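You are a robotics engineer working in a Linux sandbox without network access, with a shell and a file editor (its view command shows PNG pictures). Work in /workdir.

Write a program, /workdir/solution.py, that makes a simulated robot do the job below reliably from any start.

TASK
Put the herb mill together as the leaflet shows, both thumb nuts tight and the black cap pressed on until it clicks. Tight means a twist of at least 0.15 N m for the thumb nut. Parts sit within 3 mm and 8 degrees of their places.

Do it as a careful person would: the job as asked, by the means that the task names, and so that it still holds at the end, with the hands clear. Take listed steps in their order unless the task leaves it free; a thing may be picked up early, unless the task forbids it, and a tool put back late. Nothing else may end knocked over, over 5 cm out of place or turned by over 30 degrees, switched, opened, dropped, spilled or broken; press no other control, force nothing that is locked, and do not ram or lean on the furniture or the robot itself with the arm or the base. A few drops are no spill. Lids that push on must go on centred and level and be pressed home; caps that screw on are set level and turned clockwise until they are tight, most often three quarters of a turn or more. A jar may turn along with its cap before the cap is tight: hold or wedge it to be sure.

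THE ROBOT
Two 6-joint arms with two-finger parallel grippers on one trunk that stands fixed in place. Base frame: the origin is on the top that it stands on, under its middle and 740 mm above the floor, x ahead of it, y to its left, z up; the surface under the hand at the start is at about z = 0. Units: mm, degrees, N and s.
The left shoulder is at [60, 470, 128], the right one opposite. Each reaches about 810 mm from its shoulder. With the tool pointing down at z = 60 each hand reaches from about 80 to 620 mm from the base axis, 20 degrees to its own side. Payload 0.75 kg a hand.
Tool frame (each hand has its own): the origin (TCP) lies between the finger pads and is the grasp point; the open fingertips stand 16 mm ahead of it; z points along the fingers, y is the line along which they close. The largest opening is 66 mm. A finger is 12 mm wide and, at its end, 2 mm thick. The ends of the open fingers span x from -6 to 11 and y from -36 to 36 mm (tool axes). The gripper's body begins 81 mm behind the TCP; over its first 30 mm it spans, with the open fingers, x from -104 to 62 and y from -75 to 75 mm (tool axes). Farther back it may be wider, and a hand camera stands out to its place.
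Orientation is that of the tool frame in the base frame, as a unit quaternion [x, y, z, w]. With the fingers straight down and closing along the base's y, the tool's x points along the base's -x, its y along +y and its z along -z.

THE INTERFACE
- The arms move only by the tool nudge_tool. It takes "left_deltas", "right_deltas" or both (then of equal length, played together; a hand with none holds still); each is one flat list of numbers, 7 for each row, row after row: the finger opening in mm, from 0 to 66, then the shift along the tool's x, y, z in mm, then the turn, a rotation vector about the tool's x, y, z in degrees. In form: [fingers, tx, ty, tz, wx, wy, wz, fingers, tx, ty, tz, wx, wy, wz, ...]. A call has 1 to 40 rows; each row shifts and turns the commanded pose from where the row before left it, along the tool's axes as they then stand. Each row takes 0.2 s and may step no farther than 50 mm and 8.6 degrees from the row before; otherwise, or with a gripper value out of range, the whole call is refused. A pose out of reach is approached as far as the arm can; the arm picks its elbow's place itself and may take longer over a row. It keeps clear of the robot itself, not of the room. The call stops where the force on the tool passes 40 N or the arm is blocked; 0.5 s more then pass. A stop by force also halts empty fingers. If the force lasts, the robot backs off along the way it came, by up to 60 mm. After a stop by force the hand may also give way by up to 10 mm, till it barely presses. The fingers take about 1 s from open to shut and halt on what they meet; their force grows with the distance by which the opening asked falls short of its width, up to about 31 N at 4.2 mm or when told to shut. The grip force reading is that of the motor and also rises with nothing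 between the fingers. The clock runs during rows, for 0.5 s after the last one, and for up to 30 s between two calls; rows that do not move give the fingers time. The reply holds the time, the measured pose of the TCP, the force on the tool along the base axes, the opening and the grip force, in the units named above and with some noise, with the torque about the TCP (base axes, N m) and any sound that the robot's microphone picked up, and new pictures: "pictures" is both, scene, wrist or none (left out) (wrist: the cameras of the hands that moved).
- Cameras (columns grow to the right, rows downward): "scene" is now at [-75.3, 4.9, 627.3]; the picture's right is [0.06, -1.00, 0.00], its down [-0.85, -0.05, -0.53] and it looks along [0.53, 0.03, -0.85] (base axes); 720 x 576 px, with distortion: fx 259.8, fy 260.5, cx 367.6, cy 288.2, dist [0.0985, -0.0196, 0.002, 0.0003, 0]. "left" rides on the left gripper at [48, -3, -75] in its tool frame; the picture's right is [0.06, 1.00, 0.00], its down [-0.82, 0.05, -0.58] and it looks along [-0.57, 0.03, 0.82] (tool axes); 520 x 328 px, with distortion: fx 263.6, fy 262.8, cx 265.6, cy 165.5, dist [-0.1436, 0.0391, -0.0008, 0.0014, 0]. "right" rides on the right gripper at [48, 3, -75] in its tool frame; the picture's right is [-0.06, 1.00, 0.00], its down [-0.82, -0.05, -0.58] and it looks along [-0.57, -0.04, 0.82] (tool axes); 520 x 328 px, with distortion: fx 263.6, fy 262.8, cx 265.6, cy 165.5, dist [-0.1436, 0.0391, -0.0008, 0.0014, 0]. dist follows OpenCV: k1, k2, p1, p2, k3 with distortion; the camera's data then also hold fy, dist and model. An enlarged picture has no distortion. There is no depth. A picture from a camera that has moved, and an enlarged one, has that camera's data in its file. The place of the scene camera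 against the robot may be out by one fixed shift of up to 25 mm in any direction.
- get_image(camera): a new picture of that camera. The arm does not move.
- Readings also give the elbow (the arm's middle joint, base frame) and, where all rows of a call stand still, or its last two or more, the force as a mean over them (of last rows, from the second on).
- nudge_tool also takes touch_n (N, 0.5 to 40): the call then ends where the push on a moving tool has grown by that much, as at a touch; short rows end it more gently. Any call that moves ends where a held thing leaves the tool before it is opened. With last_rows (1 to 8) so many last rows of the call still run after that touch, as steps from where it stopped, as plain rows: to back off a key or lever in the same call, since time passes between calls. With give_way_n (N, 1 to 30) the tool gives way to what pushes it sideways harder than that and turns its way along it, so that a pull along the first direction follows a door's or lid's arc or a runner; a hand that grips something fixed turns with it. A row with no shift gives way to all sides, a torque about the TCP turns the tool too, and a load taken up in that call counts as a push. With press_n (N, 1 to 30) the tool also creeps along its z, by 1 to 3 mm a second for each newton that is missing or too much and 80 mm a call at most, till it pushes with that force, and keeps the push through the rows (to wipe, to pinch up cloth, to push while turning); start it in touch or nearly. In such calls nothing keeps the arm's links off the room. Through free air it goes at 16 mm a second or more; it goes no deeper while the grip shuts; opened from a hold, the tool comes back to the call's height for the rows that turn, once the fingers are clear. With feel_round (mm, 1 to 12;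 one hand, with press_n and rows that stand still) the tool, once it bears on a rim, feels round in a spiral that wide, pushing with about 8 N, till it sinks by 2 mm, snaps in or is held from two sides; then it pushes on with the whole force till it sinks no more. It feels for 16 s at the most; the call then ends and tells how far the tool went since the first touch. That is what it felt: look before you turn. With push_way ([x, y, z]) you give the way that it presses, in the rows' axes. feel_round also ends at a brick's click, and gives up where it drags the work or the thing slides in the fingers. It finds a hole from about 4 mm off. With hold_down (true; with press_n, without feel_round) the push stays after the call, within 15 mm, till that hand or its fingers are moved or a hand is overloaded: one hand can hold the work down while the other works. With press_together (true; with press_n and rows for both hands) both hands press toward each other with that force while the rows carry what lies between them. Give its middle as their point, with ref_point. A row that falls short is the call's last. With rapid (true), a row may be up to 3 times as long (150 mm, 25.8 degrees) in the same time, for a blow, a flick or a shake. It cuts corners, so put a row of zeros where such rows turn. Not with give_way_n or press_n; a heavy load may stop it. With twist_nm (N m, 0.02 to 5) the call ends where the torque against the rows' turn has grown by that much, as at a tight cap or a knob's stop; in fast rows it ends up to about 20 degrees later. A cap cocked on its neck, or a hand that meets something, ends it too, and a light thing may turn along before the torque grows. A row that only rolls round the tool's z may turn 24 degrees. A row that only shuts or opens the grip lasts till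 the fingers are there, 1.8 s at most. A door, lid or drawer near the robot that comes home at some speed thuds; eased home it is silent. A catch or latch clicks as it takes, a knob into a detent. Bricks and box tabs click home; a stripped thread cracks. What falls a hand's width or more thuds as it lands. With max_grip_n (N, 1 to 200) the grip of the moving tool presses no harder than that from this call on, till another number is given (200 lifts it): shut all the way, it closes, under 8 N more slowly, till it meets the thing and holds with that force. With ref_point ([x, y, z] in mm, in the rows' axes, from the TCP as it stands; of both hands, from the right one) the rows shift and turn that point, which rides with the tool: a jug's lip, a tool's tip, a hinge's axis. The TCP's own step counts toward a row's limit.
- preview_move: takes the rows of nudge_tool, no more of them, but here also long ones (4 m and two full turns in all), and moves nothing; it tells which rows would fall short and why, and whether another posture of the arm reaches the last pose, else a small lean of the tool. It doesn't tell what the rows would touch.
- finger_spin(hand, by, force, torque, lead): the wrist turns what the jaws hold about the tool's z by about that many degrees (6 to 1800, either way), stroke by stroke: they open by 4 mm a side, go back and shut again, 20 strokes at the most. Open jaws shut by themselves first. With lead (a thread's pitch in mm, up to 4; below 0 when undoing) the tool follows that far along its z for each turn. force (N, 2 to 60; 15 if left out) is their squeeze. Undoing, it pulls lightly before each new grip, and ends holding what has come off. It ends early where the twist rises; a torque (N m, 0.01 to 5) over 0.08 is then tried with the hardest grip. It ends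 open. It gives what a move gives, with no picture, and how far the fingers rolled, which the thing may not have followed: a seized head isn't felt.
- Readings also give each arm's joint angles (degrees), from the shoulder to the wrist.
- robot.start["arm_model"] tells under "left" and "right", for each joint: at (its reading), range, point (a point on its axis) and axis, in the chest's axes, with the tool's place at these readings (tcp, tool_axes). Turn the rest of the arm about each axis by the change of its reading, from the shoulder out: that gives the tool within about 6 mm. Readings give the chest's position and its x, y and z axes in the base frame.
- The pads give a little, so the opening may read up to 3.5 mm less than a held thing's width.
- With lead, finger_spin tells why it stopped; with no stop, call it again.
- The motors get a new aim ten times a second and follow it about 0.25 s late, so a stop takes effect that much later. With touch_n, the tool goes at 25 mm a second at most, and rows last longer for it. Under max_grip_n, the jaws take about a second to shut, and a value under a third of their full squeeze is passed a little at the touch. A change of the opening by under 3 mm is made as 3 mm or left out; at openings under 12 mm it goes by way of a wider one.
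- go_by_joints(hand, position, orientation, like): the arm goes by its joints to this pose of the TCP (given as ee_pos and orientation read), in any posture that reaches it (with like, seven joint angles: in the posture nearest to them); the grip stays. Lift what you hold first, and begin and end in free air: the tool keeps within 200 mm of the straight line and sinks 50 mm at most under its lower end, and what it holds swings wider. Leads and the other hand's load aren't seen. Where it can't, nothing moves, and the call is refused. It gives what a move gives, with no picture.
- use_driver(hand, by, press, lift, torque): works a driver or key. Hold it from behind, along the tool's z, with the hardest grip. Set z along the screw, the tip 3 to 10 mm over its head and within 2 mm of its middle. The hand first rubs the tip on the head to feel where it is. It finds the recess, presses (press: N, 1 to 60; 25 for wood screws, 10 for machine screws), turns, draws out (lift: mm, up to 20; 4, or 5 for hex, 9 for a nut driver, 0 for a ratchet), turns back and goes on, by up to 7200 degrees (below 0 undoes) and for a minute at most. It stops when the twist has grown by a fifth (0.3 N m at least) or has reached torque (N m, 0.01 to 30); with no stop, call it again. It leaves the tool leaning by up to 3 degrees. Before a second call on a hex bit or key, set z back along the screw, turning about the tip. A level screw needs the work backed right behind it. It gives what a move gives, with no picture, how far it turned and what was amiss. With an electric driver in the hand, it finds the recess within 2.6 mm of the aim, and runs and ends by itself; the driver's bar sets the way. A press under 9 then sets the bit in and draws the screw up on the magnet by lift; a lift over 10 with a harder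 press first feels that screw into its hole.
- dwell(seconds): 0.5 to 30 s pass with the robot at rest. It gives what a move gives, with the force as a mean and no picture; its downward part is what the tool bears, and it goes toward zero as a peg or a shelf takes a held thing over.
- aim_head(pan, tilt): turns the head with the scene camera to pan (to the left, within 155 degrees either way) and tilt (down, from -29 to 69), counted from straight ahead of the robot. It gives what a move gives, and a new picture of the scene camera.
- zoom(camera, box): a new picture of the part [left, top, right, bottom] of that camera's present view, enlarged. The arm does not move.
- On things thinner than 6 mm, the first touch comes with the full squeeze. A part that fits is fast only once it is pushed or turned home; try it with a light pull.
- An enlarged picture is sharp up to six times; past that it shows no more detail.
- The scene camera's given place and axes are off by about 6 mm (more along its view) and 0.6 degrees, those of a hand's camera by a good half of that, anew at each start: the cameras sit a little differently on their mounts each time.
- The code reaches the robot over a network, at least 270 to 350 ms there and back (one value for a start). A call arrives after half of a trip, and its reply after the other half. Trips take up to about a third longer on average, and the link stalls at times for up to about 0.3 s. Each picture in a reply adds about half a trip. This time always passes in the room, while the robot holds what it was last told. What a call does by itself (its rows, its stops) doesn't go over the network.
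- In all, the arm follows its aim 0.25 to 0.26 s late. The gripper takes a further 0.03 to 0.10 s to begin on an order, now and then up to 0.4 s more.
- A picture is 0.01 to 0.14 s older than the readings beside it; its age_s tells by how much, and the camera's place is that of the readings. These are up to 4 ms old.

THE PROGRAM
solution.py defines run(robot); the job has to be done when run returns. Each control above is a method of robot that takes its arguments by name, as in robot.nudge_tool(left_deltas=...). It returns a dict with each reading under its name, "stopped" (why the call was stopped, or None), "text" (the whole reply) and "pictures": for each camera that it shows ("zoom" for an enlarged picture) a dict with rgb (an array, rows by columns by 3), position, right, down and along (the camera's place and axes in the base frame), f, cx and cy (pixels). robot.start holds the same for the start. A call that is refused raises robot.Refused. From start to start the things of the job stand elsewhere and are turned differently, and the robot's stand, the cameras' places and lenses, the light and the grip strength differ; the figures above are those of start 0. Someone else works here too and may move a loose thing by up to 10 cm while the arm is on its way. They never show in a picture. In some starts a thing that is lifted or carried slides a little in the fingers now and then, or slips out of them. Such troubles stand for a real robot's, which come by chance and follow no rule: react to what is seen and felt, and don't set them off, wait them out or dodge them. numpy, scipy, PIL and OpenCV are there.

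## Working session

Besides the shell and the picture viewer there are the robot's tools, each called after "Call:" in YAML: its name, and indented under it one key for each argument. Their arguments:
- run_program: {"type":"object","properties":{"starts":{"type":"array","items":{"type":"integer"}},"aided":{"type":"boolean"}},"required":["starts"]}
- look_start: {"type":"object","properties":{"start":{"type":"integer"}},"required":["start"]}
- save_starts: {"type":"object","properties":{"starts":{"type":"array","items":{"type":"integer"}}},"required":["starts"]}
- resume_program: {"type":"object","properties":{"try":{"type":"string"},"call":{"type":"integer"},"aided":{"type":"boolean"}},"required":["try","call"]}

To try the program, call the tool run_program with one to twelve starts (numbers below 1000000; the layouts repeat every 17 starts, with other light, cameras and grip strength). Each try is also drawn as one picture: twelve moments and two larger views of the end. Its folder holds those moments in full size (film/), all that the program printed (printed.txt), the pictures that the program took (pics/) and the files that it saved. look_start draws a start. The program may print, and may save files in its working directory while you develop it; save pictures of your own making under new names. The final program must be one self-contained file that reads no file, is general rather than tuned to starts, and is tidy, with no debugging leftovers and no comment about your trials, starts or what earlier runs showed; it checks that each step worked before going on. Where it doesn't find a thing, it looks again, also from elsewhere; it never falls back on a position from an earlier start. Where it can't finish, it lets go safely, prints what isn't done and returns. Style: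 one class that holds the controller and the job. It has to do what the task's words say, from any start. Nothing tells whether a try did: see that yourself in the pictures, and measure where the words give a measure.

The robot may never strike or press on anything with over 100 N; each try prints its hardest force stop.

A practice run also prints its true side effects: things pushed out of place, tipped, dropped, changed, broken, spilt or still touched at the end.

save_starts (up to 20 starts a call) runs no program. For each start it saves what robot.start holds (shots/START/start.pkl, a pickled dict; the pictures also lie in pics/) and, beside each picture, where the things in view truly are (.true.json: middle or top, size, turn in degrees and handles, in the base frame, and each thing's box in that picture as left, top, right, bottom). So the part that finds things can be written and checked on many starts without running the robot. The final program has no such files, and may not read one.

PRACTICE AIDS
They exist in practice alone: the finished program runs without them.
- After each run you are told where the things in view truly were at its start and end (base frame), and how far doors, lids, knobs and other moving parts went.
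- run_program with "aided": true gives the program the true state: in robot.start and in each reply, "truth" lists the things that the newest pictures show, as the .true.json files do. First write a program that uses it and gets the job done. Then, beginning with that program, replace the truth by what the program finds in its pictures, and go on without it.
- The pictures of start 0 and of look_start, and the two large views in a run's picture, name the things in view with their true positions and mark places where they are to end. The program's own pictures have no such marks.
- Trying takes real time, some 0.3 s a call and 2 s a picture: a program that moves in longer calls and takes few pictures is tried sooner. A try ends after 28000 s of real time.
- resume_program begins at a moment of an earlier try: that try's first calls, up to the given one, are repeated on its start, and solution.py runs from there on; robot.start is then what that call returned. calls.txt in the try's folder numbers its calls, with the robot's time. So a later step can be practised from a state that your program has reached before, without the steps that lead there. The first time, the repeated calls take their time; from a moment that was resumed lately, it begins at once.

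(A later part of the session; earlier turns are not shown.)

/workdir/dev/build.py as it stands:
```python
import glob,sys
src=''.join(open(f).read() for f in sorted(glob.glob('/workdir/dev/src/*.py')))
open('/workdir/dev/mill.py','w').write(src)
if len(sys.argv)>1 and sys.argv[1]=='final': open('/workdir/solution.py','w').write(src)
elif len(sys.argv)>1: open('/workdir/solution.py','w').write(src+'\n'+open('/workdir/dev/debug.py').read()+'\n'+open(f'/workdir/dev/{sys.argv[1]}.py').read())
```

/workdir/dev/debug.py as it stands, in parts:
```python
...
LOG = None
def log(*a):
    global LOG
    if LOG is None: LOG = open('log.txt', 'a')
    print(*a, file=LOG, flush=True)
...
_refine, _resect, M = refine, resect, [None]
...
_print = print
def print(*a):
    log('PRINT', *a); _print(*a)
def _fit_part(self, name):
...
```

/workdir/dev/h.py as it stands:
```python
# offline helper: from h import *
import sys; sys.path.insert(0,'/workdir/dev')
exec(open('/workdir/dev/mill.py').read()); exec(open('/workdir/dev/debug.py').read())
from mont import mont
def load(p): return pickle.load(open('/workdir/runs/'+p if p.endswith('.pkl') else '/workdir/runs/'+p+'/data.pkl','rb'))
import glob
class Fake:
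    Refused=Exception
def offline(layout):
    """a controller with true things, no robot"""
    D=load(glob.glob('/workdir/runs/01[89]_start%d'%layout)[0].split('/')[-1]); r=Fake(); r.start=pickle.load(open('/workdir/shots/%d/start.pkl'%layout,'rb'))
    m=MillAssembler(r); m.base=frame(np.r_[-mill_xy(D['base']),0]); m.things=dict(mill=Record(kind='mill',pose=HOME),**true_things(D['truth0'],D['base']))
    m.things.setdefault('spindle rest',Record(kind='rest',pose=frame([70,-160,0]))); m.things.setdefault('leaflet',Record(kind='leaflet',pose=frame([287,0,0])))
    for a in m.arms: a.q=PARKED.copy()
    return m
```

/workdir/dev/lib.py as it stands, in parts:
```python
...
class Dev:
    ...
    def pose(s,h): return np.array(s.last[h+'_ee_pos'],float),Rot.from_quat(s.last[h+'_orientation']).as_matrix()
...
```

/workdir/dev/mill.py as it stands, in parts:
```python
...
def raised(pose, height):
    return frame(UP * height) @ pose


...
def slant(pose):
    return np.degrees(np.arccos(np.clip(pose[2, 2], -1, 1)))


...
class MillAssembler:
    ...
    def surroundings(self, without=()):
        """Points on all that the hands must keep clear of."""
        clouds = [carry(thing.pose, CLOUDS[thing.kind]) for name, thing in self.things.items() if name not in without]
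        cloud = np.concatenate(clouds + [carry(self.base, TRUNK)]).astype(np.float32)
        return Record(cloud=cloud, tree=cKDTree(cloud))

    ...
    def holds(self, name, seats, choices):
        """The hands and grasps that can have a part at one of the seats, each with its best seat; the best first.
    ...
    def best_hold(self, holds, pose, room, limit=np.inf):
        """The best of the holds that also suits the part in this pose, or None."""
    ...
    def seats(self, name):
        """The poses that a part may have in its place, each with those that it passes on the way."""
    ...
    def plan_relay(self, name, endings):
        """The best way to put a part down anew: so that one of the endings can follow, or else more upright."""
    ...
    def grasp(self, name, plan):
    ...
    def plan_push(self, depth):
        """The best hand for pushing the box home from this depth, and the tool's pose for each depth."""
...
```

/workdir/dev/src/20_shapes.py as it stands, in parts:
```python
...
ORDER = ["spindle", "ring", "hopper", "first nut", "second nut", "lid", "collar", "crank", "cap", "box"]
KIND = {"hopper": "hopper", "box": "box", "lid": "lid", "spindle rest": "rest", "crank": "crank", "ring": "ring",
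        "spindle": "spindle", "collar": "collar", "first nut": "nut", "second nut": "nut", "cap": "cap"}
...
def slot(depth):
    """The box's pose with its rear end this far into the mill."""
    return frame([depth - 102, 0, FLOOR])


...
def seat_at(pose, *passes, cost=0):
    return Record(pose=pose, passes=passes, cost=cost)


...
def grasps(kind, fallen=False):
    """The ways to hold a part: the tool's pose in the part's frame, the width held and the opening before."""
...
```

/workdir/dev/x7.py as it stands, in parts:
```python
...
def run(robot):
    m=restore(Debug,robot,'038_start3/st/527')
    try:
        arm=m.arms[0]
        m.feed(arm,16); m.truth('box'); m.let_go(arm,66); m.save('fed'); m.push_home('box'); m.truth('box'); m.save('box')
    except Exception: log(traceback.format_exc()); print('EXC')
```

Call:
run_program:
  starts: [0,1,2,4,5,6,9,10]
  aided: true

```text
start 0: the program crashed; ended at 134 s after 55 calls; force stops 0; side effects: none; picture: runs/041_start0/film.png
truly, at the start (base frame, mm): mill box middle [183.0, 183.0, 19.0], turned 138.0 degrees; burr spindle middle [199.0, 79.0, 58.0], turned 59.0 degrees; burr ring middle [225.0, -64.0, 10.0], turned 167.0 degrees; mill hopper middle [428.0, 297.0, 24.0], turned 131.0 degrees; hopper lid middle [269.0, 396.0, 8.0], turned 68.0 degrees; setting collar middle [192.0, -374.0, 5.0], turned 9.0 degrees; crank handle middle [208.0, -218.0, 17.0], turned 106.0 degrees; thumb nut middle [453.0, -339.0, 7.0], turned -11.0 degrees; thumb nut middle [442.0, -225.0, 7.0], turned -4.0 degrees; spindle cap middle [443.0, -42.0, 8.0], turned 48.0 degrees; spindle rest middle [420.0, -130.0, 11.0], turned -90.0 degrees; leaflet middle [627.0, 25.0, 133.0], turned -91.0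 degrees
truly, at the end (base frame, mm): mill box middle [183.0, 183.0, 19.0], turned 138.0 degrees; burr spindle middle [199.0, 79.0, 58.0], turned 59.0 degrees; burr ring middle [225.0, -64.0, 10.0], turned 167.0 degrees; mill hopper middle [428.0, 297.0, 24.0], turned 131.0 degrees; hopper lid middle [269.0, 396.0, 8.0], turned 68.0 degrees; setting collar middle [192.0, -374.0, 5.0], turned 9.0 degrees; crank handle middle [208.0, -218.0, 17.0], turned 106.0 degrees; thumb nut middle [453.0, -339.0, 7.0], turned -11.0 degrees; thumb nut middle [442.0, -225.0, 7.0], turned -4.0 degrees; spindle cap middle [443.0, -42.0, 8.0], turned 48.0 degrees; spindle rest middle [420.0, -130.0, 11.0], turned -90.0 degrees; leaflet middle [627.0, 25.0, 133.0], turned -91.0 degrees
Traceback (most recent call last):
  File "solution.py", line 1993, in go
    m.work()
    ~~~~~~^^
  File "solution.py", line 1863, in work
    self.assemble()
    ~~~~~~~~~~~~~^^
  File "solution.py", line 1859, in assemble
    self.fit_part(name)
    ~~~~~~~~~~~~~^^^^^^
  File "solution.py", line 1984, in _fit_part
    if name == 'spindle': log('missing', self.missing(), [a.errors for a in self.arms]); self.save('ready')
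                          ~~~^^^^^^^^^^^^^^^^^^^^^^^^^^^^^^^^^^^^^^^^^^^^^^^^^^^^^^^^^^
  File "solution.py", line 1883, in log
    print(*a, file=LOG, flush=True)
    ~~~~~^^^^^^^^^^^^^^^^^^^^^^^^^^
TypeError: print() got an unexpected keyword argument 'file'

During handling of the above exception, another exception occurred:

Traceback (most recent call last):
  File "solution.py", line 1996, in run
    def run(robot): go(Debug(robot))
                    ~~^^^^^^^^^^^^^^
  File "solution.py", line 1994, in go
    except Exception: log(traceback.format_exc()); print('EXC', traceback.format_exc()[-300:])
                      ~~~^^^^^^^^^^^^^^^^^^^^^^^^
  File "solution.py", line 1883, in log
    print(*a, file=LOG, flush=True)
    ~~~~~^^^^^^^^^^^^^^^^^^^^^^^^^^
TypeError: print() got an unexpected keyword argument 'file'

start 1: the program crashed; ended at 131 s after 55 calls; force stops 0; side effects: none; picture: runs/041_start1/film.png
truly, at the start (base frame, mm): mill box middle [135.0, 283.0, 19.0], turned -82.0 degrees; burr spindle middle [440.0, -6.0, 58.0], turned -59.0 degrees; burr ring middle [227.0, 189.0, 10.0], turned -55.0 degrees; mill hopper middle [385.0, 460.0, 24.0], turned 76.0 degrees; hopper lid middle [215.0, 396.0, 8.0], turned 151.0 degrees; setting collar middle [226.0, 59.0, 5.0], turned -54.0 degrees; crank handle middle [455.0, 146.0, 17.0], turned 160.0 degrees; thumb nut middle [244.0, -325.0, 7.0], turned 44.0 degrees; thumb nut middle [498.0, -4.0, 7.0], turned 121.0 degrees; spindle cap middle [300.0, -346.0, 8.0], turned 53.0 degrees
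truly, at the end (base frame, mm): mill box middle [135.0, 283.0, 19.0], turned -82.0 degrees; burr spindle middle [440.0, -6.0, 58.0], turned -59.0 degrees; burr ring middle [227.0, 189.0, 10.0], turned -55.0 degrees; mill hopper middle [385.0, 460.0, 24.0], turned 76.0 degrees; hopper lid middle [215.0, 396.0, 8.0], turned 151.0 degrees; setting collar middle [226.0, 59.0, 5.0], turned -54.0 degrees; crank handle middle [455.0, 146.0, 17.0], turned 160.0 degrees; thumb nut middle [244.0, -325.0, 7.0], turned 44.0 degrees; thumb nut middle [498.0, -4.0, 7.0], turned 121.0 degrees; spindle cap middle [300.0, -346.0, 8.0], turned 53.0 degrees; spindle rest middle [420.0, -80.0, 11.0], turned -90.0 degrees; leaflet middle [641.0, 107.0, 133.0], turned -90.0 degrees
Traceback (most recent call last):
  File "solution.py", line 1993, in go
    m.work()
    ~~~~~~^^
  File "solution.py", line 1863, in work
    self.assemble()
    ~~~~~~~~~~~~~^^
  File "solution.py", line 1859, in assemble
    self.fit_part(name)
    ~~~~~~~~~~~~~^^^^^^
  File "solution.py", line 1984, in _fit_part
    if name == 'spindle': log('missing', self.missing(), [a.errors for a in self.arms]); self.save('ready')
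                          ~~~^^^^^^^^^^^^^^^^^^^^^^^^^^^^^^^^^^^^^^^^^^^^^^^^^^^^^^^^^^
  File "solution.py", line 1883, in log
    print(*a, file=LOG, flush=True)
    ~~~~~^^^^^^^^^^^^^^^^^^^^^^^^^^
TypeError: print() got an unexpected keyword argument 'file'

During handling of the above exception, another exception occurred:

Traceback (most recent call last):
  File "solution.py", line 1996, in run
    def run(robot): go(Debug(robot))
                    ~~^^^^^^^^^^^^^^
  File "solution.py", line 1994, in go
    except Exception: log(traceback.format_exc()); print('EXC', traceback.format_exc()[-300:])
                      ~~~^^^^^^^^^^^^^^^^^^^^^^^^
  File "solution.py", line 1883, in log
    print(*a, file=LOG, flush=True)
    ~~~~~^^^^^^^^^^^^^^^^^^^^^^^^^^
TypeError: print() got an unexpected keyword argument 'file'

start 2: the program crashed; ended at 116 s after 48 calls; force stops 0; side effects: none; picture: runs/041_start2/film.png
truly, at the start (base frame, mm): mill box middle [350.0, 251.0, 19.0], turned -70.0 degrees; burr spindle middle [343.0, 167.0, 58.0], turned -142.0 degrees; burr ring middle [359.0, -283.0, 10.0], turned -108.0 degrees; mill hopper middle [559.0, 344.0, 24.0], turned 126.0 degrees; hopper lid middle [239.0, 402.0, 8.0], turned 176.0 degrees; setting collar middle [261.0, -264.0, 5.0], turned -103.0 degrees; crank handle middle [417.0, -465.0, 17.0], turned 43.0 degrees; thumb nut middle [403.0, -392.0, 7.0], turned -158.0 degrees; thumb nut middle [184.0, -57.0, 7.0], turned 16.0 degrees; spindle cap middle [226.0, -25.0, 8.0], turned -159.0 degrees; spindle rest middle [420.0, -130.0, 11.0], turned -90.0 degrees; leaflet middle [600.0, 7.0, 133.0], turned -80.0 degrees
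truly, at the end (base frame, mm): mill box middle [350.0, 251.0, 19.0], turned -70.0 degrees; burr spindle middle [343.0, 167.0, 58.0], turned -142.0 degrees; burr ring middle [359.0, -283.0, 10.0], turned -108.0 degrees; mill hopper middle [559.0, 344.0, 24.0], turned 126.0 degrees; hopper lid middle [239.0, 402.0, 8.0], turned 176.0 degrees; setting collar middle [261.0, -264.0, 5.0], turned -103.0 degrees; crank handle middle [417.0, -465.0, 17.0], turned 43.0 degrees; thumb nut middle [403.0, -392.0, 7.0], turned -158.0 degrees; thumb nut middle [184.0, -57.0, 7.0], turned 16.0 degrees; spindle cap middle [226.0, -25.0, 8.0], turned -159.0 degrees
Traceback (most recent call last):
  File "solution.py", line 1993, in go
    m.work()
    ~~~~~~^^
  File "solution.py", line 1863, in work
    self.assemble()
    ~~~~~~~~~~~~~^^
  File "solution.py", line 1859, in assemble
    self.fit_part(name)
    ~~~~~~~~~~~~~^^^^^^
  File "solution.py", line 1984, in _fit_part
    if name == 'spindle': log('missing', self.missing(), [a.errors for a in self.arms]); self.save('ready')
                          ~~~^^^^^^^^^^^^^^^^^^^^^^^^^^^^^^^^^^^^^^^^^^^^^^^^^^^^^^^^^^
  File "solution.py", line 1883, in log
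    print(*a, file=LOG, flush=True)
    ~~~~~^^^^^^^^^^^^^^^^^^^^^^^^^^
TypeError: print() got an unexpected keyword argument 'file'

During handling of the above exception, another exception occurred:

Traceback (most recent call last):
  File "solution.py", line 1996, in run
    def run(robot): go(Debug(robot))
                    ~~^^^^^^^^^^^^^^
  File "solution.py", line 1994, in go
    except Exception: log(traceback.format_exc()); print('EXC', traceback.format_exc()[-300:])
                      ~~~^^^^^^^^^^^^^^^^^^^^^^^^
  File "solution.py", line 1883, in log
    print(*a, file=LOG, flush=True)
    ~~~~~^^^^^^^^^^^^^^^^^^^^^^^^^^
TypeError: print() got an unexpected keyword argument 'file'

start 4: the program crashed; ended at 121 s after 48 calls; force stops 0; side effects: none; picture: runs/041_start4/film.png
truly, at the start (base frame, mm): mill box middle [222.0, 169.0, 19.0], turned -30.0 degrees; burr spindle middle [298.0, -148.0, 58.0], turned 79.0 degrees; burr ring middle [198.0, -279.0, 10.0], turned 58.0 degrees; mill hopper middle [387.0, 413.0, 24.0], turned 125.0 degrees; hopper lid middle [404.0, 228.0, 8.0], turned -173.0 degrees; setting collar middle [159.0, 22.0, 5.0], turned 126.0 degrees; crank handle middle [452.0, -32.0, 17.0], turned 51.0 degrees; thumb nut middle [403.0, -260.0, 7.0], turned -144.0 degrees; thumb nut middle [373.0, -383.0, 7.0], turned 112.0 degrees; spindle cap middle [333.0, 134.0, 8.0], turned 157.0 degrees; spindle rest middle [420.0, -130.0, 11.0], turned -90.0 degrees; leaflet middle [639.0, 30.0, 133.0], turned -90.0 degrees
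truly, at the end (base frame, mm): mill box middle [222.0, 169.0, 19.0], turned -30.0 degrees; burr spindle middle [298.0, -148.0, 58.0], turned 79.0 degrees; burr ring middle [198.0, -279.0, 10.0], turned 58.0 degrees; mill hopper middle [387.0, 413.0, 24.0], turned 125.0 degrees; hopper lid middle [404.0, 228.0, 8.0], turned -173.0 degrees; setting collar middle [159.0, 22.0, 5.0], turned 126.0 degrees; crank handle middle [452.0, -32.0, 17.0], turned 51.0 degrees; thumb nut middle [403.0, -260.0, 7.0], turned -144.0 degrees; thumb nut middle [373.0, -383.0, 7.0], turned 112.0 degrees; spindle cap middle [333.0, 134.0, 8.0], turned 157.0 degrees
Traceback (most recent call last):
  File "solution.py", line 1993, in go
    m.work()
    ~~~~~~^^
  File "solution.py", line 1863, in work
    self.assemble()
    ~~~~~~~~~~~~~^^
  File "solution.py", line 1859, in assemble
    self.fit_part(name)
    ~~~~~~~~~~~~~^^^^^^
  File "solution.py", line 1984, in _fit_part
    if name == 'spindle': log('missing', self.missing(), [a.errors for a in self.arms]); self.save('ready')
                          ~~~^^^^^^^^^^^^^^^^^^^^^^^^^^^^^^^^^^^^^^^^^^^^^^^^^^^^^^^^^^
  File "solution.py", line 1883, in log
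    print(*a, file=LOG, flush=True)
    ~~~~~^^^^^^^^^^^^^^^^^^^^^^^^^^
TypeError: print() got an unexpected keyword argument 'file'

During handling of the above exception, another exception occurred:

Traceback (most recent call last):
  File "solution.py", line 1996, in run
    def run(robot): go(Debug(robot))
                    ~~^^^^^^^^^^^^^^
  File "solution.py", line 1994, in go
    except Exception: log(traceback.format_exc()); print('EXC', traceback.format_exc()[-300:])
                      ~~~^^^^^^^^^^^^^^^^^^^^^^^^
  File "solution.py", line 1883, in log
    print(*a, file=LOG, flush=True)
    ~~~~~^^^^^^^^^^^^^^^^^^^^^^^^^^
TypeError: print() got an unexpected keyword argument 'file'

start 5: the program crashed; ended at 116 s after 48 calls; force stops 0; side effects: none; picture: runs/041_start5/film.png
truly, at the start (base frame, mm): mill box middle [196.0, 236.0, 19.0], turned 134.0 degrees; burr spindle middle [426.0, 35.0, 58.0], turned -169.0 degrees; burr ring middle [168.0, 91.0, 10.0], turned -112.0 degrees; mill hopper middle [396.0, 284.0, 24.0], turned -107.0 degrees; hopper lid middle [206.0, 411.0, 8.0], turned 126.0 degrees; setting collar middle [114.0, -185.0, 5.0], turned 154.0 degrees; crank handle middle [113.0, -3.0, 17.0], turned 180.0 degrees; thumb nut middle [335.0, -252.0, 7.0], turned 58.0 degrees; thumb nut middle [161.0, -132.0, 7.0], turned 86.0 degrees; spindle cap middle [341.0, -348.0, 8.0], turned 32.0 degrees
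truly, at the end (base frame, mm): mill box middle [196.0, 236.0, 19.0], turned 134.0 degrees; burr spindle middle [426.0, 35.0, 58.0], turned -169.0 degrees; burr ring middle [168.0, 91.0, 10.0], turned -112.0 degrees; mill hopper middle [396.0, 284.0, 24.0], turned -107.0 degrees; hopper lid middle [206.0, 411.0, 8.0], turned 126.0 degrees; setting collar middle [114.0, -185.0, 5.0], turned 154.0 degrees; crank handle middle [113.0, -3.0, 17.0], turned 180.0 degrees; thumb nut middle [335.0, -252.0, 7.0], turned 58.0 degrees; thumb nut middle [161.0, -132.0, 7.0], turned 86.0 degrees; spindle cap middle [341.0, -348.0, 8.0], turned 32.0 degrees
Traceback (most recent call last):
  File "solution.py", line 1993, in go
    m.work()
    ~~~~~~^^
  File "solution.py", line 1863, in work
    self.assemble()
    ~~~~~~~~~~~~~^^
  File "solution.py", line 1859, in assemble
    self.fit_part(name)
    ~~~~~~~~~~~~~^^^^^^
  File "solution.py", line 1984, in _fit_part
    if name == 'spindle': log('missing', self.missing(), [a.errors for a in self.arms]); self.save('ready')
                          ~~~^^^^^^^^^^^^^^^^^^^^^^^^^^^^^^^^^^^^^^^^^^^^^^^^^^^^^^^^^^
  File "solution.py", line 1883, in log
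    print(*a, file=LOG, flush=True)
    ~~~~~^^^^^^^^^^^^^^^^^^^^^^^^^^
TypeError: print() got an unexpected keyword argument 'file'

During handling of the above exception, another exception occurred:

Traceback (most recent call last):
  File "solution.py", line 1996, in run
    def run(robot): go(Debug(robot))
                    ~~^^^^^^^^^^^^^^
  File "solution.py", line 1994, in go
    except Exception: log(traceback.format_exc()); print('EXC', traceback.format_exc()[-300:])
                      ~~~^^^^^^^^^^^^^^^^^^^^^^^^
  File "solution.py", line 1883, in log
    print(*a, file=LOG, flush=True)
    ~~~~~^^^^^^^^^^^^^^^^^^^^^^^^^^
TypeError: print() got an unexpected keyword argument 'file'

start 6: the program crashed; ended at 114 s after 48 calls; force stops 0; side effects: none; picture: runs/041_start6/film.png
truly, at the start (base frame, mm): mill box middle [205.0, 331.0, 19.0], turned -62.0 degrees; burr spindle middle [407.0, 56.0, 58.0], turned -104.0 degrees; burr ring middle [175.0, 15.0, 10.0], turned 176.0 degrees; mill hopper middle [418.0, 437.0, 24.0], turned -160.0 degrees; hopper lid middle [232.0, 461.0, 8.0], turned 178.0 degrees; setting collar middle [361.0, -225.0, 5.0], turned -103.0 degrees; crank handle middle [182.0, -237.0, 17.0], turned -9.0 degrees; thumb nut middle [183.0, -154.0, 7.0], turned 12.0 degrees; thumb nut middle [65.0, -274.0, 7.0], turned 65.0 degrees; spindle cap middle [214.0, 192.0, 8.0], turned -170.0 degrees; leaflet middle [582.0, 97.0, 133.0], turned -90.0 degrees
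truly, at the end (base frame, mm): mill box middle [205.0, 331.0, 19.0], turned -62.0 degrees; burr spindle middle [407.0, 56.0, 58.0], turned -104.0 degrees; burr ring middle [175.0, 15.0, 10.0], turned 176.0 degrees; mill hopper middle [418.0, 437.0, 24.0], turned -160.0 degrees; hopper lid middle [232.0, 461.0, 8.0], turned 178.0 degrees; setting collar middle [361.0, -225.0, 5.0], turned -103.0 degrees; crank handle middle [182.0, -237.0, 17.0], turned -9.0 degrees; thumb nut middle [183.0, -154.0, 7.0], turned 12.0 degrees; thumb nut middle [65.0, -274.0, 7.0], turned 65.0 degrees; spindle cap middle [214.0, 192.0, 8.0], turned -170.0 degrees
Traceback (most recent call last):
  File "solution.py", line 1993, in go
    m.work()
    ~~~~~~^^
  File "solution.py", line 1863, in work
    self.assemble()
    ~~~~~~~~~~~~~^^
  File "solution.py", line 1859, in assemble
    self.fit_part(name)
    ~~~~~~~~~~~~~^^^^^^
  File "solution.py", line 1984, in _fit_part
    if name == 'spindle': log('missing', self.missing(), [a.errors for a in self.arms]); self.save('ready')
                          ~~~^^^^^^^^^^^^^^^^^^^^^^^^^^^^^^^^^^^^^^^^^^^^^^^^^^^^^^^^^^
  File "solution.py", line 1883, in log
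    print(*a, file=LOG, flush=True)
    ~~~~~^^^^^^^^^^^^^^^^^^^^^^^^^^
TypeError: print() got an unexpected keyword argument 'file'

During handling of the above exception, another exception occurred:

Traceback (most recent call last):
  File "solution.py", line 1996, in run
    def run(robot): go(Debug(robot))
                    ~~^^^^^^^^^^^^^^
  File "solution.py", line 1994, in go
    except Exception: log(traceback.format_exc()); print('EXC', traceback.format_exc()[-300:])
                      ~~~^^^^^^^^^^^^^^^^^^^^^^^^
  File "solution.py", line 1883, in log
    print(*a, file=LOG, flush=True)
    ~~~~~^^^^^^^^^^^^^^^^^^^^^^^^^^
TypeError: print() got an unexpected keyword argument 'file'

start 9: the program crashed; ended at 120 s after 48 calls; force stops 0; side effects: none; picture: runs/041_start9/film.png
truly, at the start (base frame, mm): mill box middle [182.0, 72.0, 19.0], turned 136.0 degrees; burr spindle middle [481.0, 117.0, 58.0], turned -7.0 degrees; burr ring middle [343.0, -88.0, 10.0], turned -11.0 degrees; mill hopper middle [428.0, 240.0, 24.0], turned 67.0 degrees; hopper lid middle [282.0, 430.0, 8.0], turned 67.0 degrees; setting collar middle [302.0, -156.0, 5.0], turned -150.0 degrees; crank handle middle [377.0, -223.0, 17.0], turned 105.0 degrees; thumb nut middle [533.0, -254.0, 7.0], turned -128.0 degrees; thumb nut middle [248.0, -91.0, 7.0], turned -111.0 degrees; spindle cap middle [446.0, -295.0, 8.0], turned -7.0 degrees; spindle rest middle [420.0, -130.0, 11.0], turned -90.0 degrees; leaflet middle [639.0, 30.0, 133.0], turned -90.0 degrees
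truly, at the end (base frame, mm): mill box middle [182.0, 72.0, 19.0], turned 136.0 degrees; burr spindle middle [481.0, 117.0, 58.0], turned -7.0 degrees; burr ring middle [343.0, -88.0, 10.0], turned -11.0 degrees; mill hopper middle [428.0, 240.0, 24.0], turned 67.0 degrees; hopper lid middle [282.0, 430.0, 8.0], turned 67.0 degrees; setting collar middle [302.0, -156.0, 5.0], turned -150.0 degrees; crank handle middle [377.0, -223.0, 17.0], turned 105.0 degrees; thumb nut middle [533.0, -254.0, 7.0], turned -128.0 degrees; thumb nut middle [248.0, -91.0, 7.0], turned -111.0 degrees; spindle cap middle [446.0, -295.0, 8.0], turned -7.0 degrees
Traceback (most recent call last):
  File "solution.py", line 1993, in go
    m.work()
    ~~~~~~^^
  File "solution.py", line 1863, in work
    self.assemble()
    ~~~~~~~~~~~~~^^
  File "solution.py", line 1859, in assemble
    self.fit_part(name)
    ~~~~~~~~~~~~~^^^^^^
  File "solution.py", line 1984, in _fit_part
    if name == 'spindle': log('missing', self.missing(), [a.errors for a in self.arms]); self.save('ready')
                          ~~~^^^^^^^^^^^^^^^^^^^^^^^^^^^^^^^^^^^^^^^^^^^^^^^^^^^^^^^^^^
  File "solution.py", line 1883, in log
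    print(*a, file=LOG, flush=True)
    ~~~~~^^^^^^^^^^^^^^^^^^^^^^^^^^
TypeError: print() got an unexpected keyword argument 'file'

During handling of the above exception, another exception occurred:

Traceback (most recent call last):
  File "solution.py", line 1996, in run
    def run(robot): go(Debug(robot))
                    ~~^^^^^^^^^^^^^^
  File "solution.py", line 1994, in go
    except Exception: log(traceback.format_exc()); print('EXC', traceback.format_exc()[-300:])
                      ~~~^^^^^^^^^^^^^^^^^^^^^^^^
  File "solution.py", line 1883, in log
    print(*a, file=LOG, flush=True)
    ~~~~~^^^^^^^^^^^^^^^^^^^^^^^^^^
TypeError: print() got an unexpected keyword argument 'file'

start 10: the program crashed; ended at 118 s after 48 calls; force stops 0; side effects: none; picture: runs/041_start10/film.png
truly, at the start (base frame, mm): mill box middle [162.0, 315.0, 19.0], turned -33.0 degrees; burr spindle middle [446.0, 7.0, 58.0], turned -74.0 degrees; burr ring middle [205.0, 115.0, 10.0], turned -15.0 degrees; mill hopper middle [341.0, 388.0, 24.0], turned 47.0 degrees; hopper lid middle [328.0, 244.0, 8.0], turned 47.0 degrees; setting collar middle [346.0, -62.0, 5.0], turned -18.0 degrees; crank handle middle [225.0, -139.0, 17.0], turned -118.0 degrees; thumb nut middle [249.0, -294.0, 7.0], turned -107.0 degrees; thumb nut middle [228.0, -25.0, 7.0], turned 22.0 degrees; spindle cap middle [306.0, -291.0, 8.0], turned 102.0 degrees; leaflet middle [616.0, 100.0, 133.0], turned -84.0 degrees
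truly, at the end (base frame, mm): mill box middle [162.0, 315.0, 19.0], turned -33.0 degrees; burr spindle middle [446.0, 7.0, 58.0], turned -74.0 degrees; burr ring middle [205.0, 115.0, 10.0], turned -15.0 degrees; mill hopper middle [341.0, 388.0, 24.0], turned 47.0 degrees; hopper lid middle [328.0, 244.0, 8.0], turned 47.0 degrees; setting collar middle [346.0, -62.0, 5.0], turned -18.0 degrees; crank handle middle [225.0, -139.0, 17.0], turned -118.0 degrees; thumb nut middle [249.0, -294.0, 7.0], turned -107.0 degrees; thumb nut middle [228.0, -25.0, 7.0], turned 22.0 degrees; spindle cap middle [306.0, -291.0, 8.0], turned 102.0 degrees
Traceback (most recent call last):
  File "solution.py", line 1993, in go
    m.work()
    ~~~~~~^^
  File "solution.py", line 1863, in work
    self.assemble()
    ~~~~~~~~~~~~~^^
  File "solution.py", line 1859, in assemble
    self.fit_part(name)
    ~~~~~~~~~~~~~^^^^^^
  File "solution.py", line 1984, in _fit_part
    if name == 'spindle': log('missing', self.missing(), [a.errors for a in self.arms]); self.save('ready')
                          ~~~^^^^^^^^^^^^^^^^^^^^^^^^^^^^^^^^^^^^^^^^^^^^^^^^^^^^^^^^^^
  File "solution.py", line 1883, in log
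    print(*a, file=LOG, flush=True)
    ~~~~~^^^^^^^^^^^^^^^^^^^^^^^^^^
TypeError: print() got an unexpected keyword argument 'file'

During handling of the above exception, another exception occurred:

Traceback (most recent call last):
  File "solution.py", line 1996, in run
    def run(robot): go(Debug(robot))
                    ~~^^^^^^^^^^^^^^
  File "solution.py", line 1994, in go
    except Exception: log(traceback.format_exc()); print('EXC', traceback.format_exc()[-300:])
                      ~~~^^^^^^^^^^^^^^^^^^^^^^^^
  File "solution.py", line 1883, in log
    print(*a, file=LOG, flush=True)
    ~~~~~^^^^^^^^^^^^^^^^^^^^^^^^^^
TypeError: print() got an unexpected keyword argument 'file'
```

```bash
cd /workdir/dev; python3 - <<'E'
s=open('debug.py').read()
s=s.replace("    print(*a, file=LOG, flush=True)","    LOG.write(' '.join(map(str, a)) + '\\n'); LOG.flush()")
s=s.replace("def print(*a):\n    log('PRINT', *a); _print(*a)","def print(*a, **k):\n    if M[0]: log('PRINT', *a)\n    _print(*a, **k)")
s=s.replace("print('EXC', traceback.format_exc()[-300:])","print('EXC')")
open('debug.py','w').write(s)
E
python3 build.py x9; cd /tmp; python3 - <<'E'
import runpy
g=runpy.run_path('/workdir/solution.py')
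g['log']('a',[1,2]); g['M'][0]=1; g['print']('x'); print(open('log.txt').read())
E
python3 -m pyflakes /workdir/dev/mill.py 2>&1 | head
```

```text
x
a [1, 2]
PRINT x

python3.13: No module named pyflakes
```

Call:
run_program:
  starts: [0,1,2,4,5,6,9,10]
  aided: true

```text
start 0: the program ran to its end; ended at 680 s after 277 calls; force stops 0; side effects: none; picture: runs/042_start0/film.png
truly, at the start (base frame, mm): mill box middle [183.0, 183.0, 19.0], turned 138.0 degrees; burr spindle middle [199.0, 79.0, 58.0], turned 59.0 degrees; burr ring middle [225.0, -64.0, 10.0], turned 167.0 degrees; mill hopper middle [428.0, 297.0, 24.0], turned 131.0 degrees; hopper lid middle [269.0, 396.0, 8.0], turned 68.0 degrees; setting collar middle [192.0, -374.0, 5.0], turned 9.0 degrees; crank handle middle [208.0, -218.0, 17.0], turned 106.0 degrees; thumb nut middle [453.0, -339.0, 7.0], turned -11.0 degrees; thumb nut middle [442.0, -225.0, 7.0], turned -4.0 degrees; spindle cap middle [443.0, -42.0, 8.0], turned 48.0 degrees; spindle rest middle [420.0, -130.0, 11.0], turned -90.0 degrees; leaflet middle [627.0, 25.0, 133.0], turned -91.0 degrees
truly, at the end (base frame, mm): mill box middle [183.0, 183.0, 19.0], turned 138.0 degrees; burr spindle middle [350.0, 30.0, 111.0], turned 133.0 degrees; burr ring middle [350.0, 30.0, 78.0], turned -147.0 degrees; mill hopper middle [350.0, 29.0, 100.0], turned 90.0 degrees; hopper lid middle [269.0, 396.0, 8.0], turned 68.0 degrees; setting collar middle [192.0, -374.0, 5.0], turned 9.0 degrees; crank handle middle [208.0, -218.0, 17.0], turned 106.0 degrees; thumb nut middle [453.0, -339.0, 7.0], turned -11.0 degrees; thumb nut middle [350.0, -30.0, 89.0], turned 52.0 degrees; spindle cap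 middle [443.0, -42.0, 8.0], turned 48.0 degrees; spindle rest middle [420.0, -130.0, 11.0], turned -90.0 degrees; leaflet middle [627.0, 25.0, 133.0], turned -91.0 degrees
EXC

start 1: the program ran to its end; ended at 310 s after 142 calls; force stops 0; side effects: none; picture: runs/042_start1/film.png
truly, at the start (base frame, mm): mill box middle [135.0, 283.0, 19.0], turned -82.0 degrees; burr spindle middle [440.0, -6.0, 58.0], turned -59.0 degrees; burr ring middle [227.0, 189.0, 10.0], turned -55.0 degrees; mill hopper middle [385.0, 460.0, 24.0], turned 76.0 degrees; hopper lid middle [215.0, 396.0, 8.0], turned 151.0 degrees; setting collar middle [226.0, 59.0, 5.0], turned -54.0 degrees; crank handle middle [455.0, 146.0, 17.0], turned 160.0 degrees; thumb nut middle [244.0, -325.0, 7.0], turned 44.0 degrees; thumb nut middle [498.0, -4.0, 7.0], turned 121.0 degrees; spindle cap middle [300.0, -346.0, 8.0], turned 53.0 degrees
truly, at the end (base frame, mm): mill box middle [135.0, 283.0, 19.0], turned -82.0 degrees; burr spindle middle [350.0, 80.0, 111.0], turned -89.0 degrees; burr ring middle [350.0, 80.0, 78.0], turned -11.0 degrees; mill hopper middle [350.0, 79.0, 100.0], turned -90.0 degrees; hopper lid middle [215.0, 396.0, 8.0], turned 151.0 degrees; setting collar middle [226.0, 59.0, 5.0], turned -54.0 degrees; crank handle middle [455.0, 146.0, 17.0], turned 160.0 degrees; thumb nut middle [244.0, -325.0, 7.0], turned 44.0 degrees; thumb nut middle [498.0, -4.0, 7.0], turned 121.0 degrees; spindle cap middle [300.0, -346.0, 8.0], turned 53.0 degrees; spindle rest middle [420.0, -80.0, 11.0], turned -90.0 degrees; leaflet middle [641.0, 107.0, 133.0], turned -90.0 degrees
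EXC

start 2: the program ran to its end; ended at 674 s after 266 calls; force stops 0; side effects: none; picture: runs/042_start2/film.png
truly, at the start (base frame, mm): mill box middle [350.0, 251.0, 19.0], turned -70.0 degrees; burr spindle middle [343.0, 167.0, 58.0], turned -142.0 degrees; burr ring middle [359.0, -283.0, 10.0], turned -108.0 degrees; mill hopper middle [559.0, 344.0, 24.0], turned 126.0 degrees; hopper lid middle [239.0, 402.0, 8.0], turned 176.0 degrees; setting collar middle [261.0, -264.0, 5.0], turned -103.0 degrees; crank handle middle [417.0, -465.0, 17.0], turned 43.0 degrees; thumb nut middle [403.0, -392.0, 7.0], turned -158.0 degrees; thumb nut middle [184.0, -57.0, 7.0], turned 16.0 degrees; spindle cap middle [226.0, -25.0, 8.0], turned -159.0 degrees; spindle rest middle [420.0, -130.0, 11.0], turned -90.0 degrees; leaflet middle [600.0, 7.0, 133.0], turned -80.0 degrees
truly, at the end (base frame, mm): mill box middle [350.0, 251.0, 19.0], turned -70.0 degrees; burr spindle middle [350.0, 30.0, 111.0], turned -98.0 degrees; burr ring middle [350.0, 29.0, 78.0], turned -167.0 degrees; mill hopper middle [350.0, 29.0, 100.0], turned 90.0 degrees; hopper lid middle [239.0, 402.0, 8.0], turned 176.0 degrees; setting collar middle [261.0, -264.0, 5.0], turned -103.0 degrees; crank handle middle [417.0, -465.0, 17.0], turned 43.0 degrees; thumb nut middle [350.0, -30.0, 89.0], turned -81.0 degrees; thumb nut middle [184.0, -57.0, 7.0], turned 16.0 degrees; spindle cap middle [226.0, -25.0, 8.0], turned -159.0 degrees; spindle rest middle [420.0, -130.0, 11.0], turned -90.0 degrees; leaflet middle [600.0, 7.0, 133.0], turned -80.0 degrees
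EXC

start 4: the program ran to its end; ended at 709 s after 288 calls; force stops 0; side effects: none; picture: runs/042_start4/film.png
truly, at the start (base frame, mm): mill box middle [222.0, 169.0, 19.0], turned -30.0 degrees; burr spindle middle [298.0, -148.0, 58.0], turned 79.0 degrees; burr ring middle [198.0, -279.0, 10.0], turned 58.0 degrees; mill hopper middle [387.0, 413.0, 24.0], turned 125.0 degrees; hopper lid middle [404.0, 228.0, 8.0], turned -173.0 degrees; setting collar middle [159.0, 22.0, 5.0], turned 126.0 degrees; crank handle middle [452.0, -32.0, 17.0], turned 51.0 degrees; thumb nut middle [403.0, -260.0, 7.0], turned -144.0 degrees; thumb nut middle [373.0, -383.0, 7.0], turned 112.0 degrees; spindle cap middle [333.0, 134.0, 8.0], turned 157.0 degrees; spindle rest middle [420.0, -130.0, 11.0], turned -90.0 degrees; leaflet middle [639.0, 30.0, 133.0], turned -90.0 degrees
truly, at the end (base frame, mm): mill box middle [222.0, 169.0, 19.0], turned -30.0 degrees; burr spindle middle [350.0, 30.0, 111.0], turned 3.0 degrees; burr ring middle [350.0, 30.0, 78.0], turned -29.0 degrees; mill hopper middle [350.0, 29.0, 100.0], turned -90.0 degrees; hopper lid middle [404.0, 228.0, 8.0], turned -173.0 degrees; setting collar middle [159.0, 22.0, 5.0], turned 126.0 degrees; crank handle middle [452.0, -32.0, 17.0], turned 51.0 degrees; thumb nut middle [350.0, -30.0, 89.0], turned -104.0 degrees; thumb nut middle [373.0, -383.0, 7.0], turned 112.0 degrees; spindle cap middle [333.0, 134.0, 8.0], turned 157.0 degrees; spindle rest middle [420.0, -130.0, 11.0], turned -90.0 degrees; leaflet middle [639.0, 30.0, 133.0], turned -90.0 degrees
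Attempt 1 at the first nut failed: the first nut is not where it was.
EXC

start 5: the program ran to its end; ended at 578 s after 240 calls; force stops 0; side effects: none; picture: runs/042_start5/film.png
truly, at the start (base frame, mm): mill box middle [196.0, 236.0, 19.0], turned 134.0 degrees; burr spindle middle [426.0, 35.0, 58.0], turned -169.0 degrees; burr ring middle [168.0, 91.0, 10.0], turned -112.0 degrees; mill hopper middle [396.0, 284.0, 24.0], turned -107.0 degrees; hopper lid middle [206.0, 411.0, 8.0], turned 126.0 degrees; setting collar middle [114.0, -185.0, 5.0], turned 154.0 degrees; crank handle middle [113.0, -3.0, 17.0], turned 180.0 degrees; thumb nut middle [335.0, -252.0, 7.0], turned 58.0 degrees; thumb nut middle [161.0, -132.0, 7.0], turned 86.0 degrees; spindle cap middle [341.0, -348.0, 8.0], turned 32.0 degrees
truly, at the end (base frame, mm): mill box middle [196.0, 236.0, 19.0], turned 134.0 degrees; burr spindle middle [300.0, 80.0, 111.0], turned 116.0 degrees; burr ring middle [300.0, 80.0, 78.0], turned -97.0 degrees; mill hopper middle [300.0, 81.0, 100.0], turned -90.0 degrees; hopper lid middle [206.0, 411.0, 8.0], turned 126.0 degrees; setting collar middle [114.0, -185.0, 5.0], turned 154.0 degrees; crank handle middle [113.0, -3.0, 17.0], turned 180.0 degrees; thumb nut middle [300.0, 20.0, 89.0], turned 109.0 degrees; thumb nut middle [161.0, -132.0, 7.0], turned 86.0 degrees; spindle cap middle [341.0, -348.0, 8.0], turned 32.0 degrees; spindle rest middle [370.0, -80.0, 11.0], turned -90.0 degrees; leaflet middle [586.0, 50.0, 133.0], turned -91.0 degrees
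EXC

start 6: the program ran to its end; ended at 278 s after 125 calls; force stops 0; side effects: none; picture: runs/042_start6/film.png
truly, at the start (base frame, mm): mill box middle [205.0, 331.0, 19.0], turned -62.0 degrees; burr spindle middle [407.0, 56.0, 58.0], turned -104.0 degrees; burr ring middle [175.0, 15.0, 10.0], turned 176.0 degrees; mill hopper middle [418.0, 437.0, 24.0], turned -160.0 degrees; hopper lid middle [232.0, 461.0, 8.0], turned 178.0 degrees; setting collar middle [361.0, -225.0, 5.0], turned -103.0 degrees; crank handle middle [182.0, -237.0, 17.0], turned -9.0 degrees; thumb nut middle [183.0, -154.0, 7.0], turned 12.0 degrees; thumb nut middle [65.0, -274.0, 7.0], turned 65.0 degrees; spindle cap middle [214.0, 192.0, 8.0], turned -170.0 degrees; leaflet middle [582.0, 97.0, 133.0], turned -90.0 degrees
truly, at the end (base frame, mm): mill box middle [205.0, 331.0, 19.0], turned -62.0 degrees; burr spindle middle [300.0, 80.0, 111.0], turned 171.0 degrees; burr ring middle [300.0, 80.0, 78.0], turned 177.0 degrees; mill hopper middle [300.0, 80.0, 100.0], turned -90.0 degrees; hopper lid middle [232.0, 461.0, 8.0], turned 178.0 degrees; setting collar middle [361.0, -225.0, 5.0], turned -103.0 degrees; crank handle middle [182.0, -237.0, 17.0], turned -9.0 degrees; thumb nut middle [183.0, -154.0, 7.0], turned 12.0 degrees; thumb nut middle [65.0, -274.0, 7.0], turned 65.0 degrees; spindle cap middle [214.0, 192.0, 8.0], turned -170.0 degrees; spindle rest middle [370.0, -80.0, 11.0], turned -90.0 degrees; leaflet middle [582.0, 97.0, 133.0], turned -90.0 degrees
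EXC

start 9: the program ran to its end; ended at 619 s after 243 calls; force stops 0; side effects: none; picture: runs/042_start9/film.png
truly, at the start (base frame, mm): mill box middle [182.0, 72.0, 19.0], turned 136.0 degrees; burr spindle middle [481.0, 117.0, 58.0], turned -7.0 degrees; burr ring middle [343.0, -88.0, 10.0], turned -11.0 degrees; mill hopper middle [428.0, 240.0, 24.0], turned 67.0 degrees; hopper lid middle [282.0, 430.0, 8.0], turned 67.0 degrees; setting collar middle [302.0, -156.0, 5.0], turned -150.0 degrees; crank handle middle [377.0, -223.0, 17.0], turned 105.0 degrees; thumb nut middle [533.0, -254.0, 7.0], turned -128.0 degrees; thumb nut middle [248.0, -91.0, 7.0], turned -111.0 degrees; spindle cap middle [446.0, -295.0, 8.0], turned -7.0 degrees; spindle rest middle [420.0, -130.0, 11.0], turned -90.0 degrees; leaflet middle [639.0, 30.0, 133.0], turned -90.0 degrees
truly, at the end (base frame, mm): mill box middle [182.0, 72.0, 19.0], turned 136.0 degrees; burr spindle middle [350.0, 30.0, 111.0], turned -51.0 degrees; burr ring middle [349.0, 30.0, 78.0], turned -68.0 degrees; mill hopper middle [349.0, 31.0, 100.0], turned 90.0 degrees; hopper lid middle [282.0, 430.0, 8.0], turned 67.0 degrees; setting collar middle [302.0, -156.0, 5.0], turned -150.0 degrees; crank handle middle [377.0, -223.0, 17.0], turned 105.0 degrees; thumb nut middle [350.0, -30.0, 89.0], turned -57.0 degrees; thumb nut middle [248.0, -91.0, 7.0], turned -111.0 degrees; spindle cap middle [446.0, -295.0, 8.0], turned -7.0 degrees; spindle rest middle [420.0, -130.0, 11.0], turned -90.0 degrees; leaflet middle [639.0, 30.0, 133.0], turned -90.0 degrees
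EXC

start 10: the program ran to its end; ended at 281 s after 125 calls; force stops 0; side effects: none; picture: runs/042_start10/film.png
truly, at the start (base frame, mm): mill box middle [162.0, 315.0, 19.0], turned -33.0 degrees; burr spindle middle [446.0, 7.0, 58.0], turned -74.0 degrees; burr ring middle [205.0, 115.0, 10.0], turned -15.0 degrees; mill hopper middle [341.0, 388.0, 24.0], turned 47.0 degrees; hopper lid middle [328.0, 244.0, 8.0], turned 47.0 degrees; setting collar middle [346.0, -62.0, 5.0], turned -18.0 degrees; crank handle middle [225.0, -139.0, 17.0], turned -118.0 degrees; thumb nut middle [249.0, -294.0, 7.0], turned -107.0 degrees; thumb nut middle [228.0, -25.0, 7.0], turned 22.0 degrees; spindle cap middle [306.0, -291.0, 8.0], turned 102.0 degrees; leaflet middle [616.0, 100.0, 133.0], turned -84.0 degrees
truly, at the end (base frame, mm): mill box middle [162.0, 315.0, 19.0], turned -33.0 degrees; burr spindle middle [350.0, 80.0, 111.0], turned -119.0 degrees; burr ring middle [350.0, 80.0, 78.0], turned 15.0 degrees; mill hopper middle [351.0, 80.0, 100.0], turned 90.0 degrees; hopper lid middle [328.0, 244.0, 8.0], turned 47.0 degrees; setting collar middle [346.0, -62.0, 5.0], turned -18.0 degrees; crank handle middle [225.0, -139.0, 17.0], turned -118.0 degrees; thumb nut middle [249.0, -294.0, 7.0], turned -107.0 degrees; thumb nut middle [228.0, -25.0, 7.0], turned 22.0 degrees; spindle cap middle [306.0, -291.0, 8.0], turned 102.0 degrees; spindle rest middle [420.0, -80.0, 11.0], turned -90.0 degrees; leaflet middle [616.0, 100.0, 133.0], turned -84.0 degrees
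EXC
```

```bash
cd /workdir/runs; for s in 0 1; do tail -8 042_start$s/log.txt | cut -c1-200; done; for s in 2 4 5 6 9 10; do tail -1 042_start$s/log.txt; done
```

```text
    openings = self.holds(name, [seat_at(start)], grasps(kind, slant(start) > 20))
                                                  ~~~~~~^^^^^^^^^^^^^^^^^^^^^^^^^
  File "solution.py", line 376, in grasps
    for lean, yaw in product([*range(-56, 57, 8), *(-136, -128, 128, 136) * fallen], range(0, 360, 15)):
                                                   ~~~~~~~~~~~~~~~~~~~~~~~^~~~~~~~
TypeError: can't multiply sequence by non-int of type 'numpy.bool'

PRINT EXC
    openings = self.holds(name, [seat_at(start)], grasps(kind, slant(start) > 20))
                                                  ~~~~~~^^^^^^^^^^^^^^^^^^^^^^^^^
  File "solution.py", line 376, in grasps
    for lean, yaw in product([*range(-56, 57, 8), *(-136, -128, 128, 136) * fallen], range(0, 360, 15)):
                                                   ~~~~~~~~~~~~~~~~~~~~~~~^~~~~~~~
TypeError: can't multiply sequence by non-int of type 'numpy.bool'

PRINT EXC
PRINT EXC
PRINT EXC
PRINT EXC
PRINT EXC
PRINT EXC
PRINT EXC
```

```bash
cd /workdir/dev; python3 - <<'E'
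s=open('src/20_shapes.py').read()
s=s.replace("*(-136, -128, 128, 136) * fallen]","*((-136, -128, 128, 136) if fallen else ())]")
open('src/20_shapes.py','w').write(s)
E
python3 build.py x9; cat > t26.py <<'E'
from h import *
import time,sys
for L in map(int,sys.argv[1:]):
  m=offline(L); s='L%d:'%L; t=time.time()
  for n in ORDER:
    k=KIND[n]
    if n not in m.things: s+=' %s?'%n; m.things[n]=Record(kind=k,pose=m.seats(n)[0].pose); m.fitted.append(n); continue
    if k=='box': seats=[seat_at(slot(depth), slot(-12), raised(slot(-12), 70), cost=150 / depth) for depth in (16, 24, 36, 48)]
    else: seats=m.seats(n)
    ch=[g for g in grasps(k) if k!='nut' or slant(g.pose)>179]
    E=m.holds(n,seats,ch); p=m.best_hold(E,m.things[n].pose,m.surroundings([n])); s+=' '+n[:3]+':'
    if not p and E:
      try: r=m.plan_relay(n,E); s+='R%.0f,'%r.cost; p=m.best_hold(E,r.seat.pose,m.surroundings([n]))
      except Trouble: s+='NORELAY'
    s+='%s%.0f/%.0f'%(p.arm.side[0],p.cost,180-slant(p.grasp.pose)) if p else 'NONE(%d)'%len(E)
    if k=='box':
      d=p.seat.pose[0,3]+102 if p else 24
      if p: s+=' w%.0f d%.0f'%(p.grasp.width,d)
      try: a,w=m.plan_push(d); s+=' push '+a.side[0]
      except Trouble: s+=' NOPUSH'
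    m.things[n].pose=p.seat.pose if p else seats[0].pose; m.fitted.append(n)
  print(s,'%.0fs'%(time.time()-t),flush=True)
E
(python3 t26.py 0 1 2 3 4 5 6 7 8 > a.txt 2>&1 &) ; python3 t26.py 9 10 11 12 13 14 15 16 > b.txt 2>&1; sleep 25; cat a.txt b.txt
```

```text
Still running in the background as job /tmp/bash_jobs.1000/296e78f1c132 (pid 6806).
```

```bash
cd /workdir/dev; cat a.txt b.txt
```

```text
L0: spi:l0/24 rin:l2/24 hop:l2/24 fir:r5/0 sec:R5,l4/0 lid:l1/24 col:r2/32 cra:r5/24 cap:r1/32 box:l11/7 w58 d24 push l 76s
L1: spi:l1/24 rin:l1/24 hop:l1/16 fir:R5,l3/0 sec:R9,l6/0 lid:l1/24 col:l2/16 cra:l3/8 cap:r2/40 box:R16,l13/21 w8 d24 push l 73s
L2: spi:l0/24 rin:r2/24 hop:l1/24 fir:r5/0 sec:R6,l4/0 lid:l1/24 col:r1/32 cra:r5/24 cap:r2/32 box:l11/7 w58 d24 push l 69s
L3: spi:r1/24 rin:r2/24 hop:l2/24 fir:r5/0 sec:l5/0 lid:l1/24 col:r1/32 cra:r4/24 cap:r2/32 box:l13/0 w58 d16 push l 74s
L4: spi:r1/24 rin:r2/24 hop:l1/24 fir:r5/0 sec:R5,l4/0 lid:l1/24 col:l1/24 cra:R6,l4/16 cap:l1/24 box:l11/7 w58 d24 push l 90s
L5: spi:l0/24 rin:l2/24 hop:l1/16 fir:r7/0 sec:R6,l4/0 lid:l1/24 col:r2/40 cra:l3/24 cap:r2/40 box:l18/0 w58 d16 push l 61s
L6: spi:l0/24 rin:l2/24 hop:l1/16 fir:r7/0 sec:R8,l4/0 lid:l1/24 col:r2/40 cra:r6/40 cap:l1/24 box:l18/0 w58 d16 push l 57s
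L7: spi:r7/48 rin:r2/24 hop:l1/24 fir:r5/0 sec:R6,l5/0 lid:l1/24 col:r1/32 cra:r4/24 cap:r1/32 box:l11/7 w58 d24 push l 75s
L9: spi:l0/24 rin:r2/24 hop:l1/24 fir:r5/0 sec:R5,l4/0 lid:l1/24 col:r1/32 cra:r4/24 cap:r1/32 box:l11/7 w58 d24 push l 81s
L10: spi:l1/24 rin:l1/24 hop:l1/16 fir:R6,l4/0 sec:l6/0 lid:l1/24 col:r3/40 cra:l4/24 cap:r2/40 box:l10/7 w58 d24 push l 68s
L11: spi:r1/24 rin:r2/24 hop:l1/16 fir:r4/0 sec:R8,l6/0 lid:l1/24 col:r1/32 cra:r5/24 cap:r1/24 box:R30,r20/35 w8 d24 push l 73s
L12: spi:r1/24 rin:r2/24 hop:l1/24 fir:r5/0 sec:R6,l5/0 lid:l1/24 col:l1/24 cra:r10/16 cap:r1/32 box:l11/7 w58 d24 push l 83s
L13: spi:r1/32 rin:r2/40 hop:l1/16 fir:R5,l3/0 sec:R7,l6/0 lid:l1/24 col:r2/40 cra:r14/40 cap:r2/40 box:l10/7 w58 d24 push l 82s
L14: spi:l4/48 rin:l2/24 hop:l1/16 fir:r8/0 sec:R5,l4/0 lid:l1/24 col:r2/40 cra:r6/24 cap:r2/40 box:l17/21 w8 d16 push l 70s
L15: spi:r1/32 rin:r2/40 hop:l1/16 fir:R4,l3/0 sec:R8,l6/0 lid:l1/24 col:r2/40 cra:r7/32 cap:l2/24 box:l10/7 w58 d24 push l 72s
```

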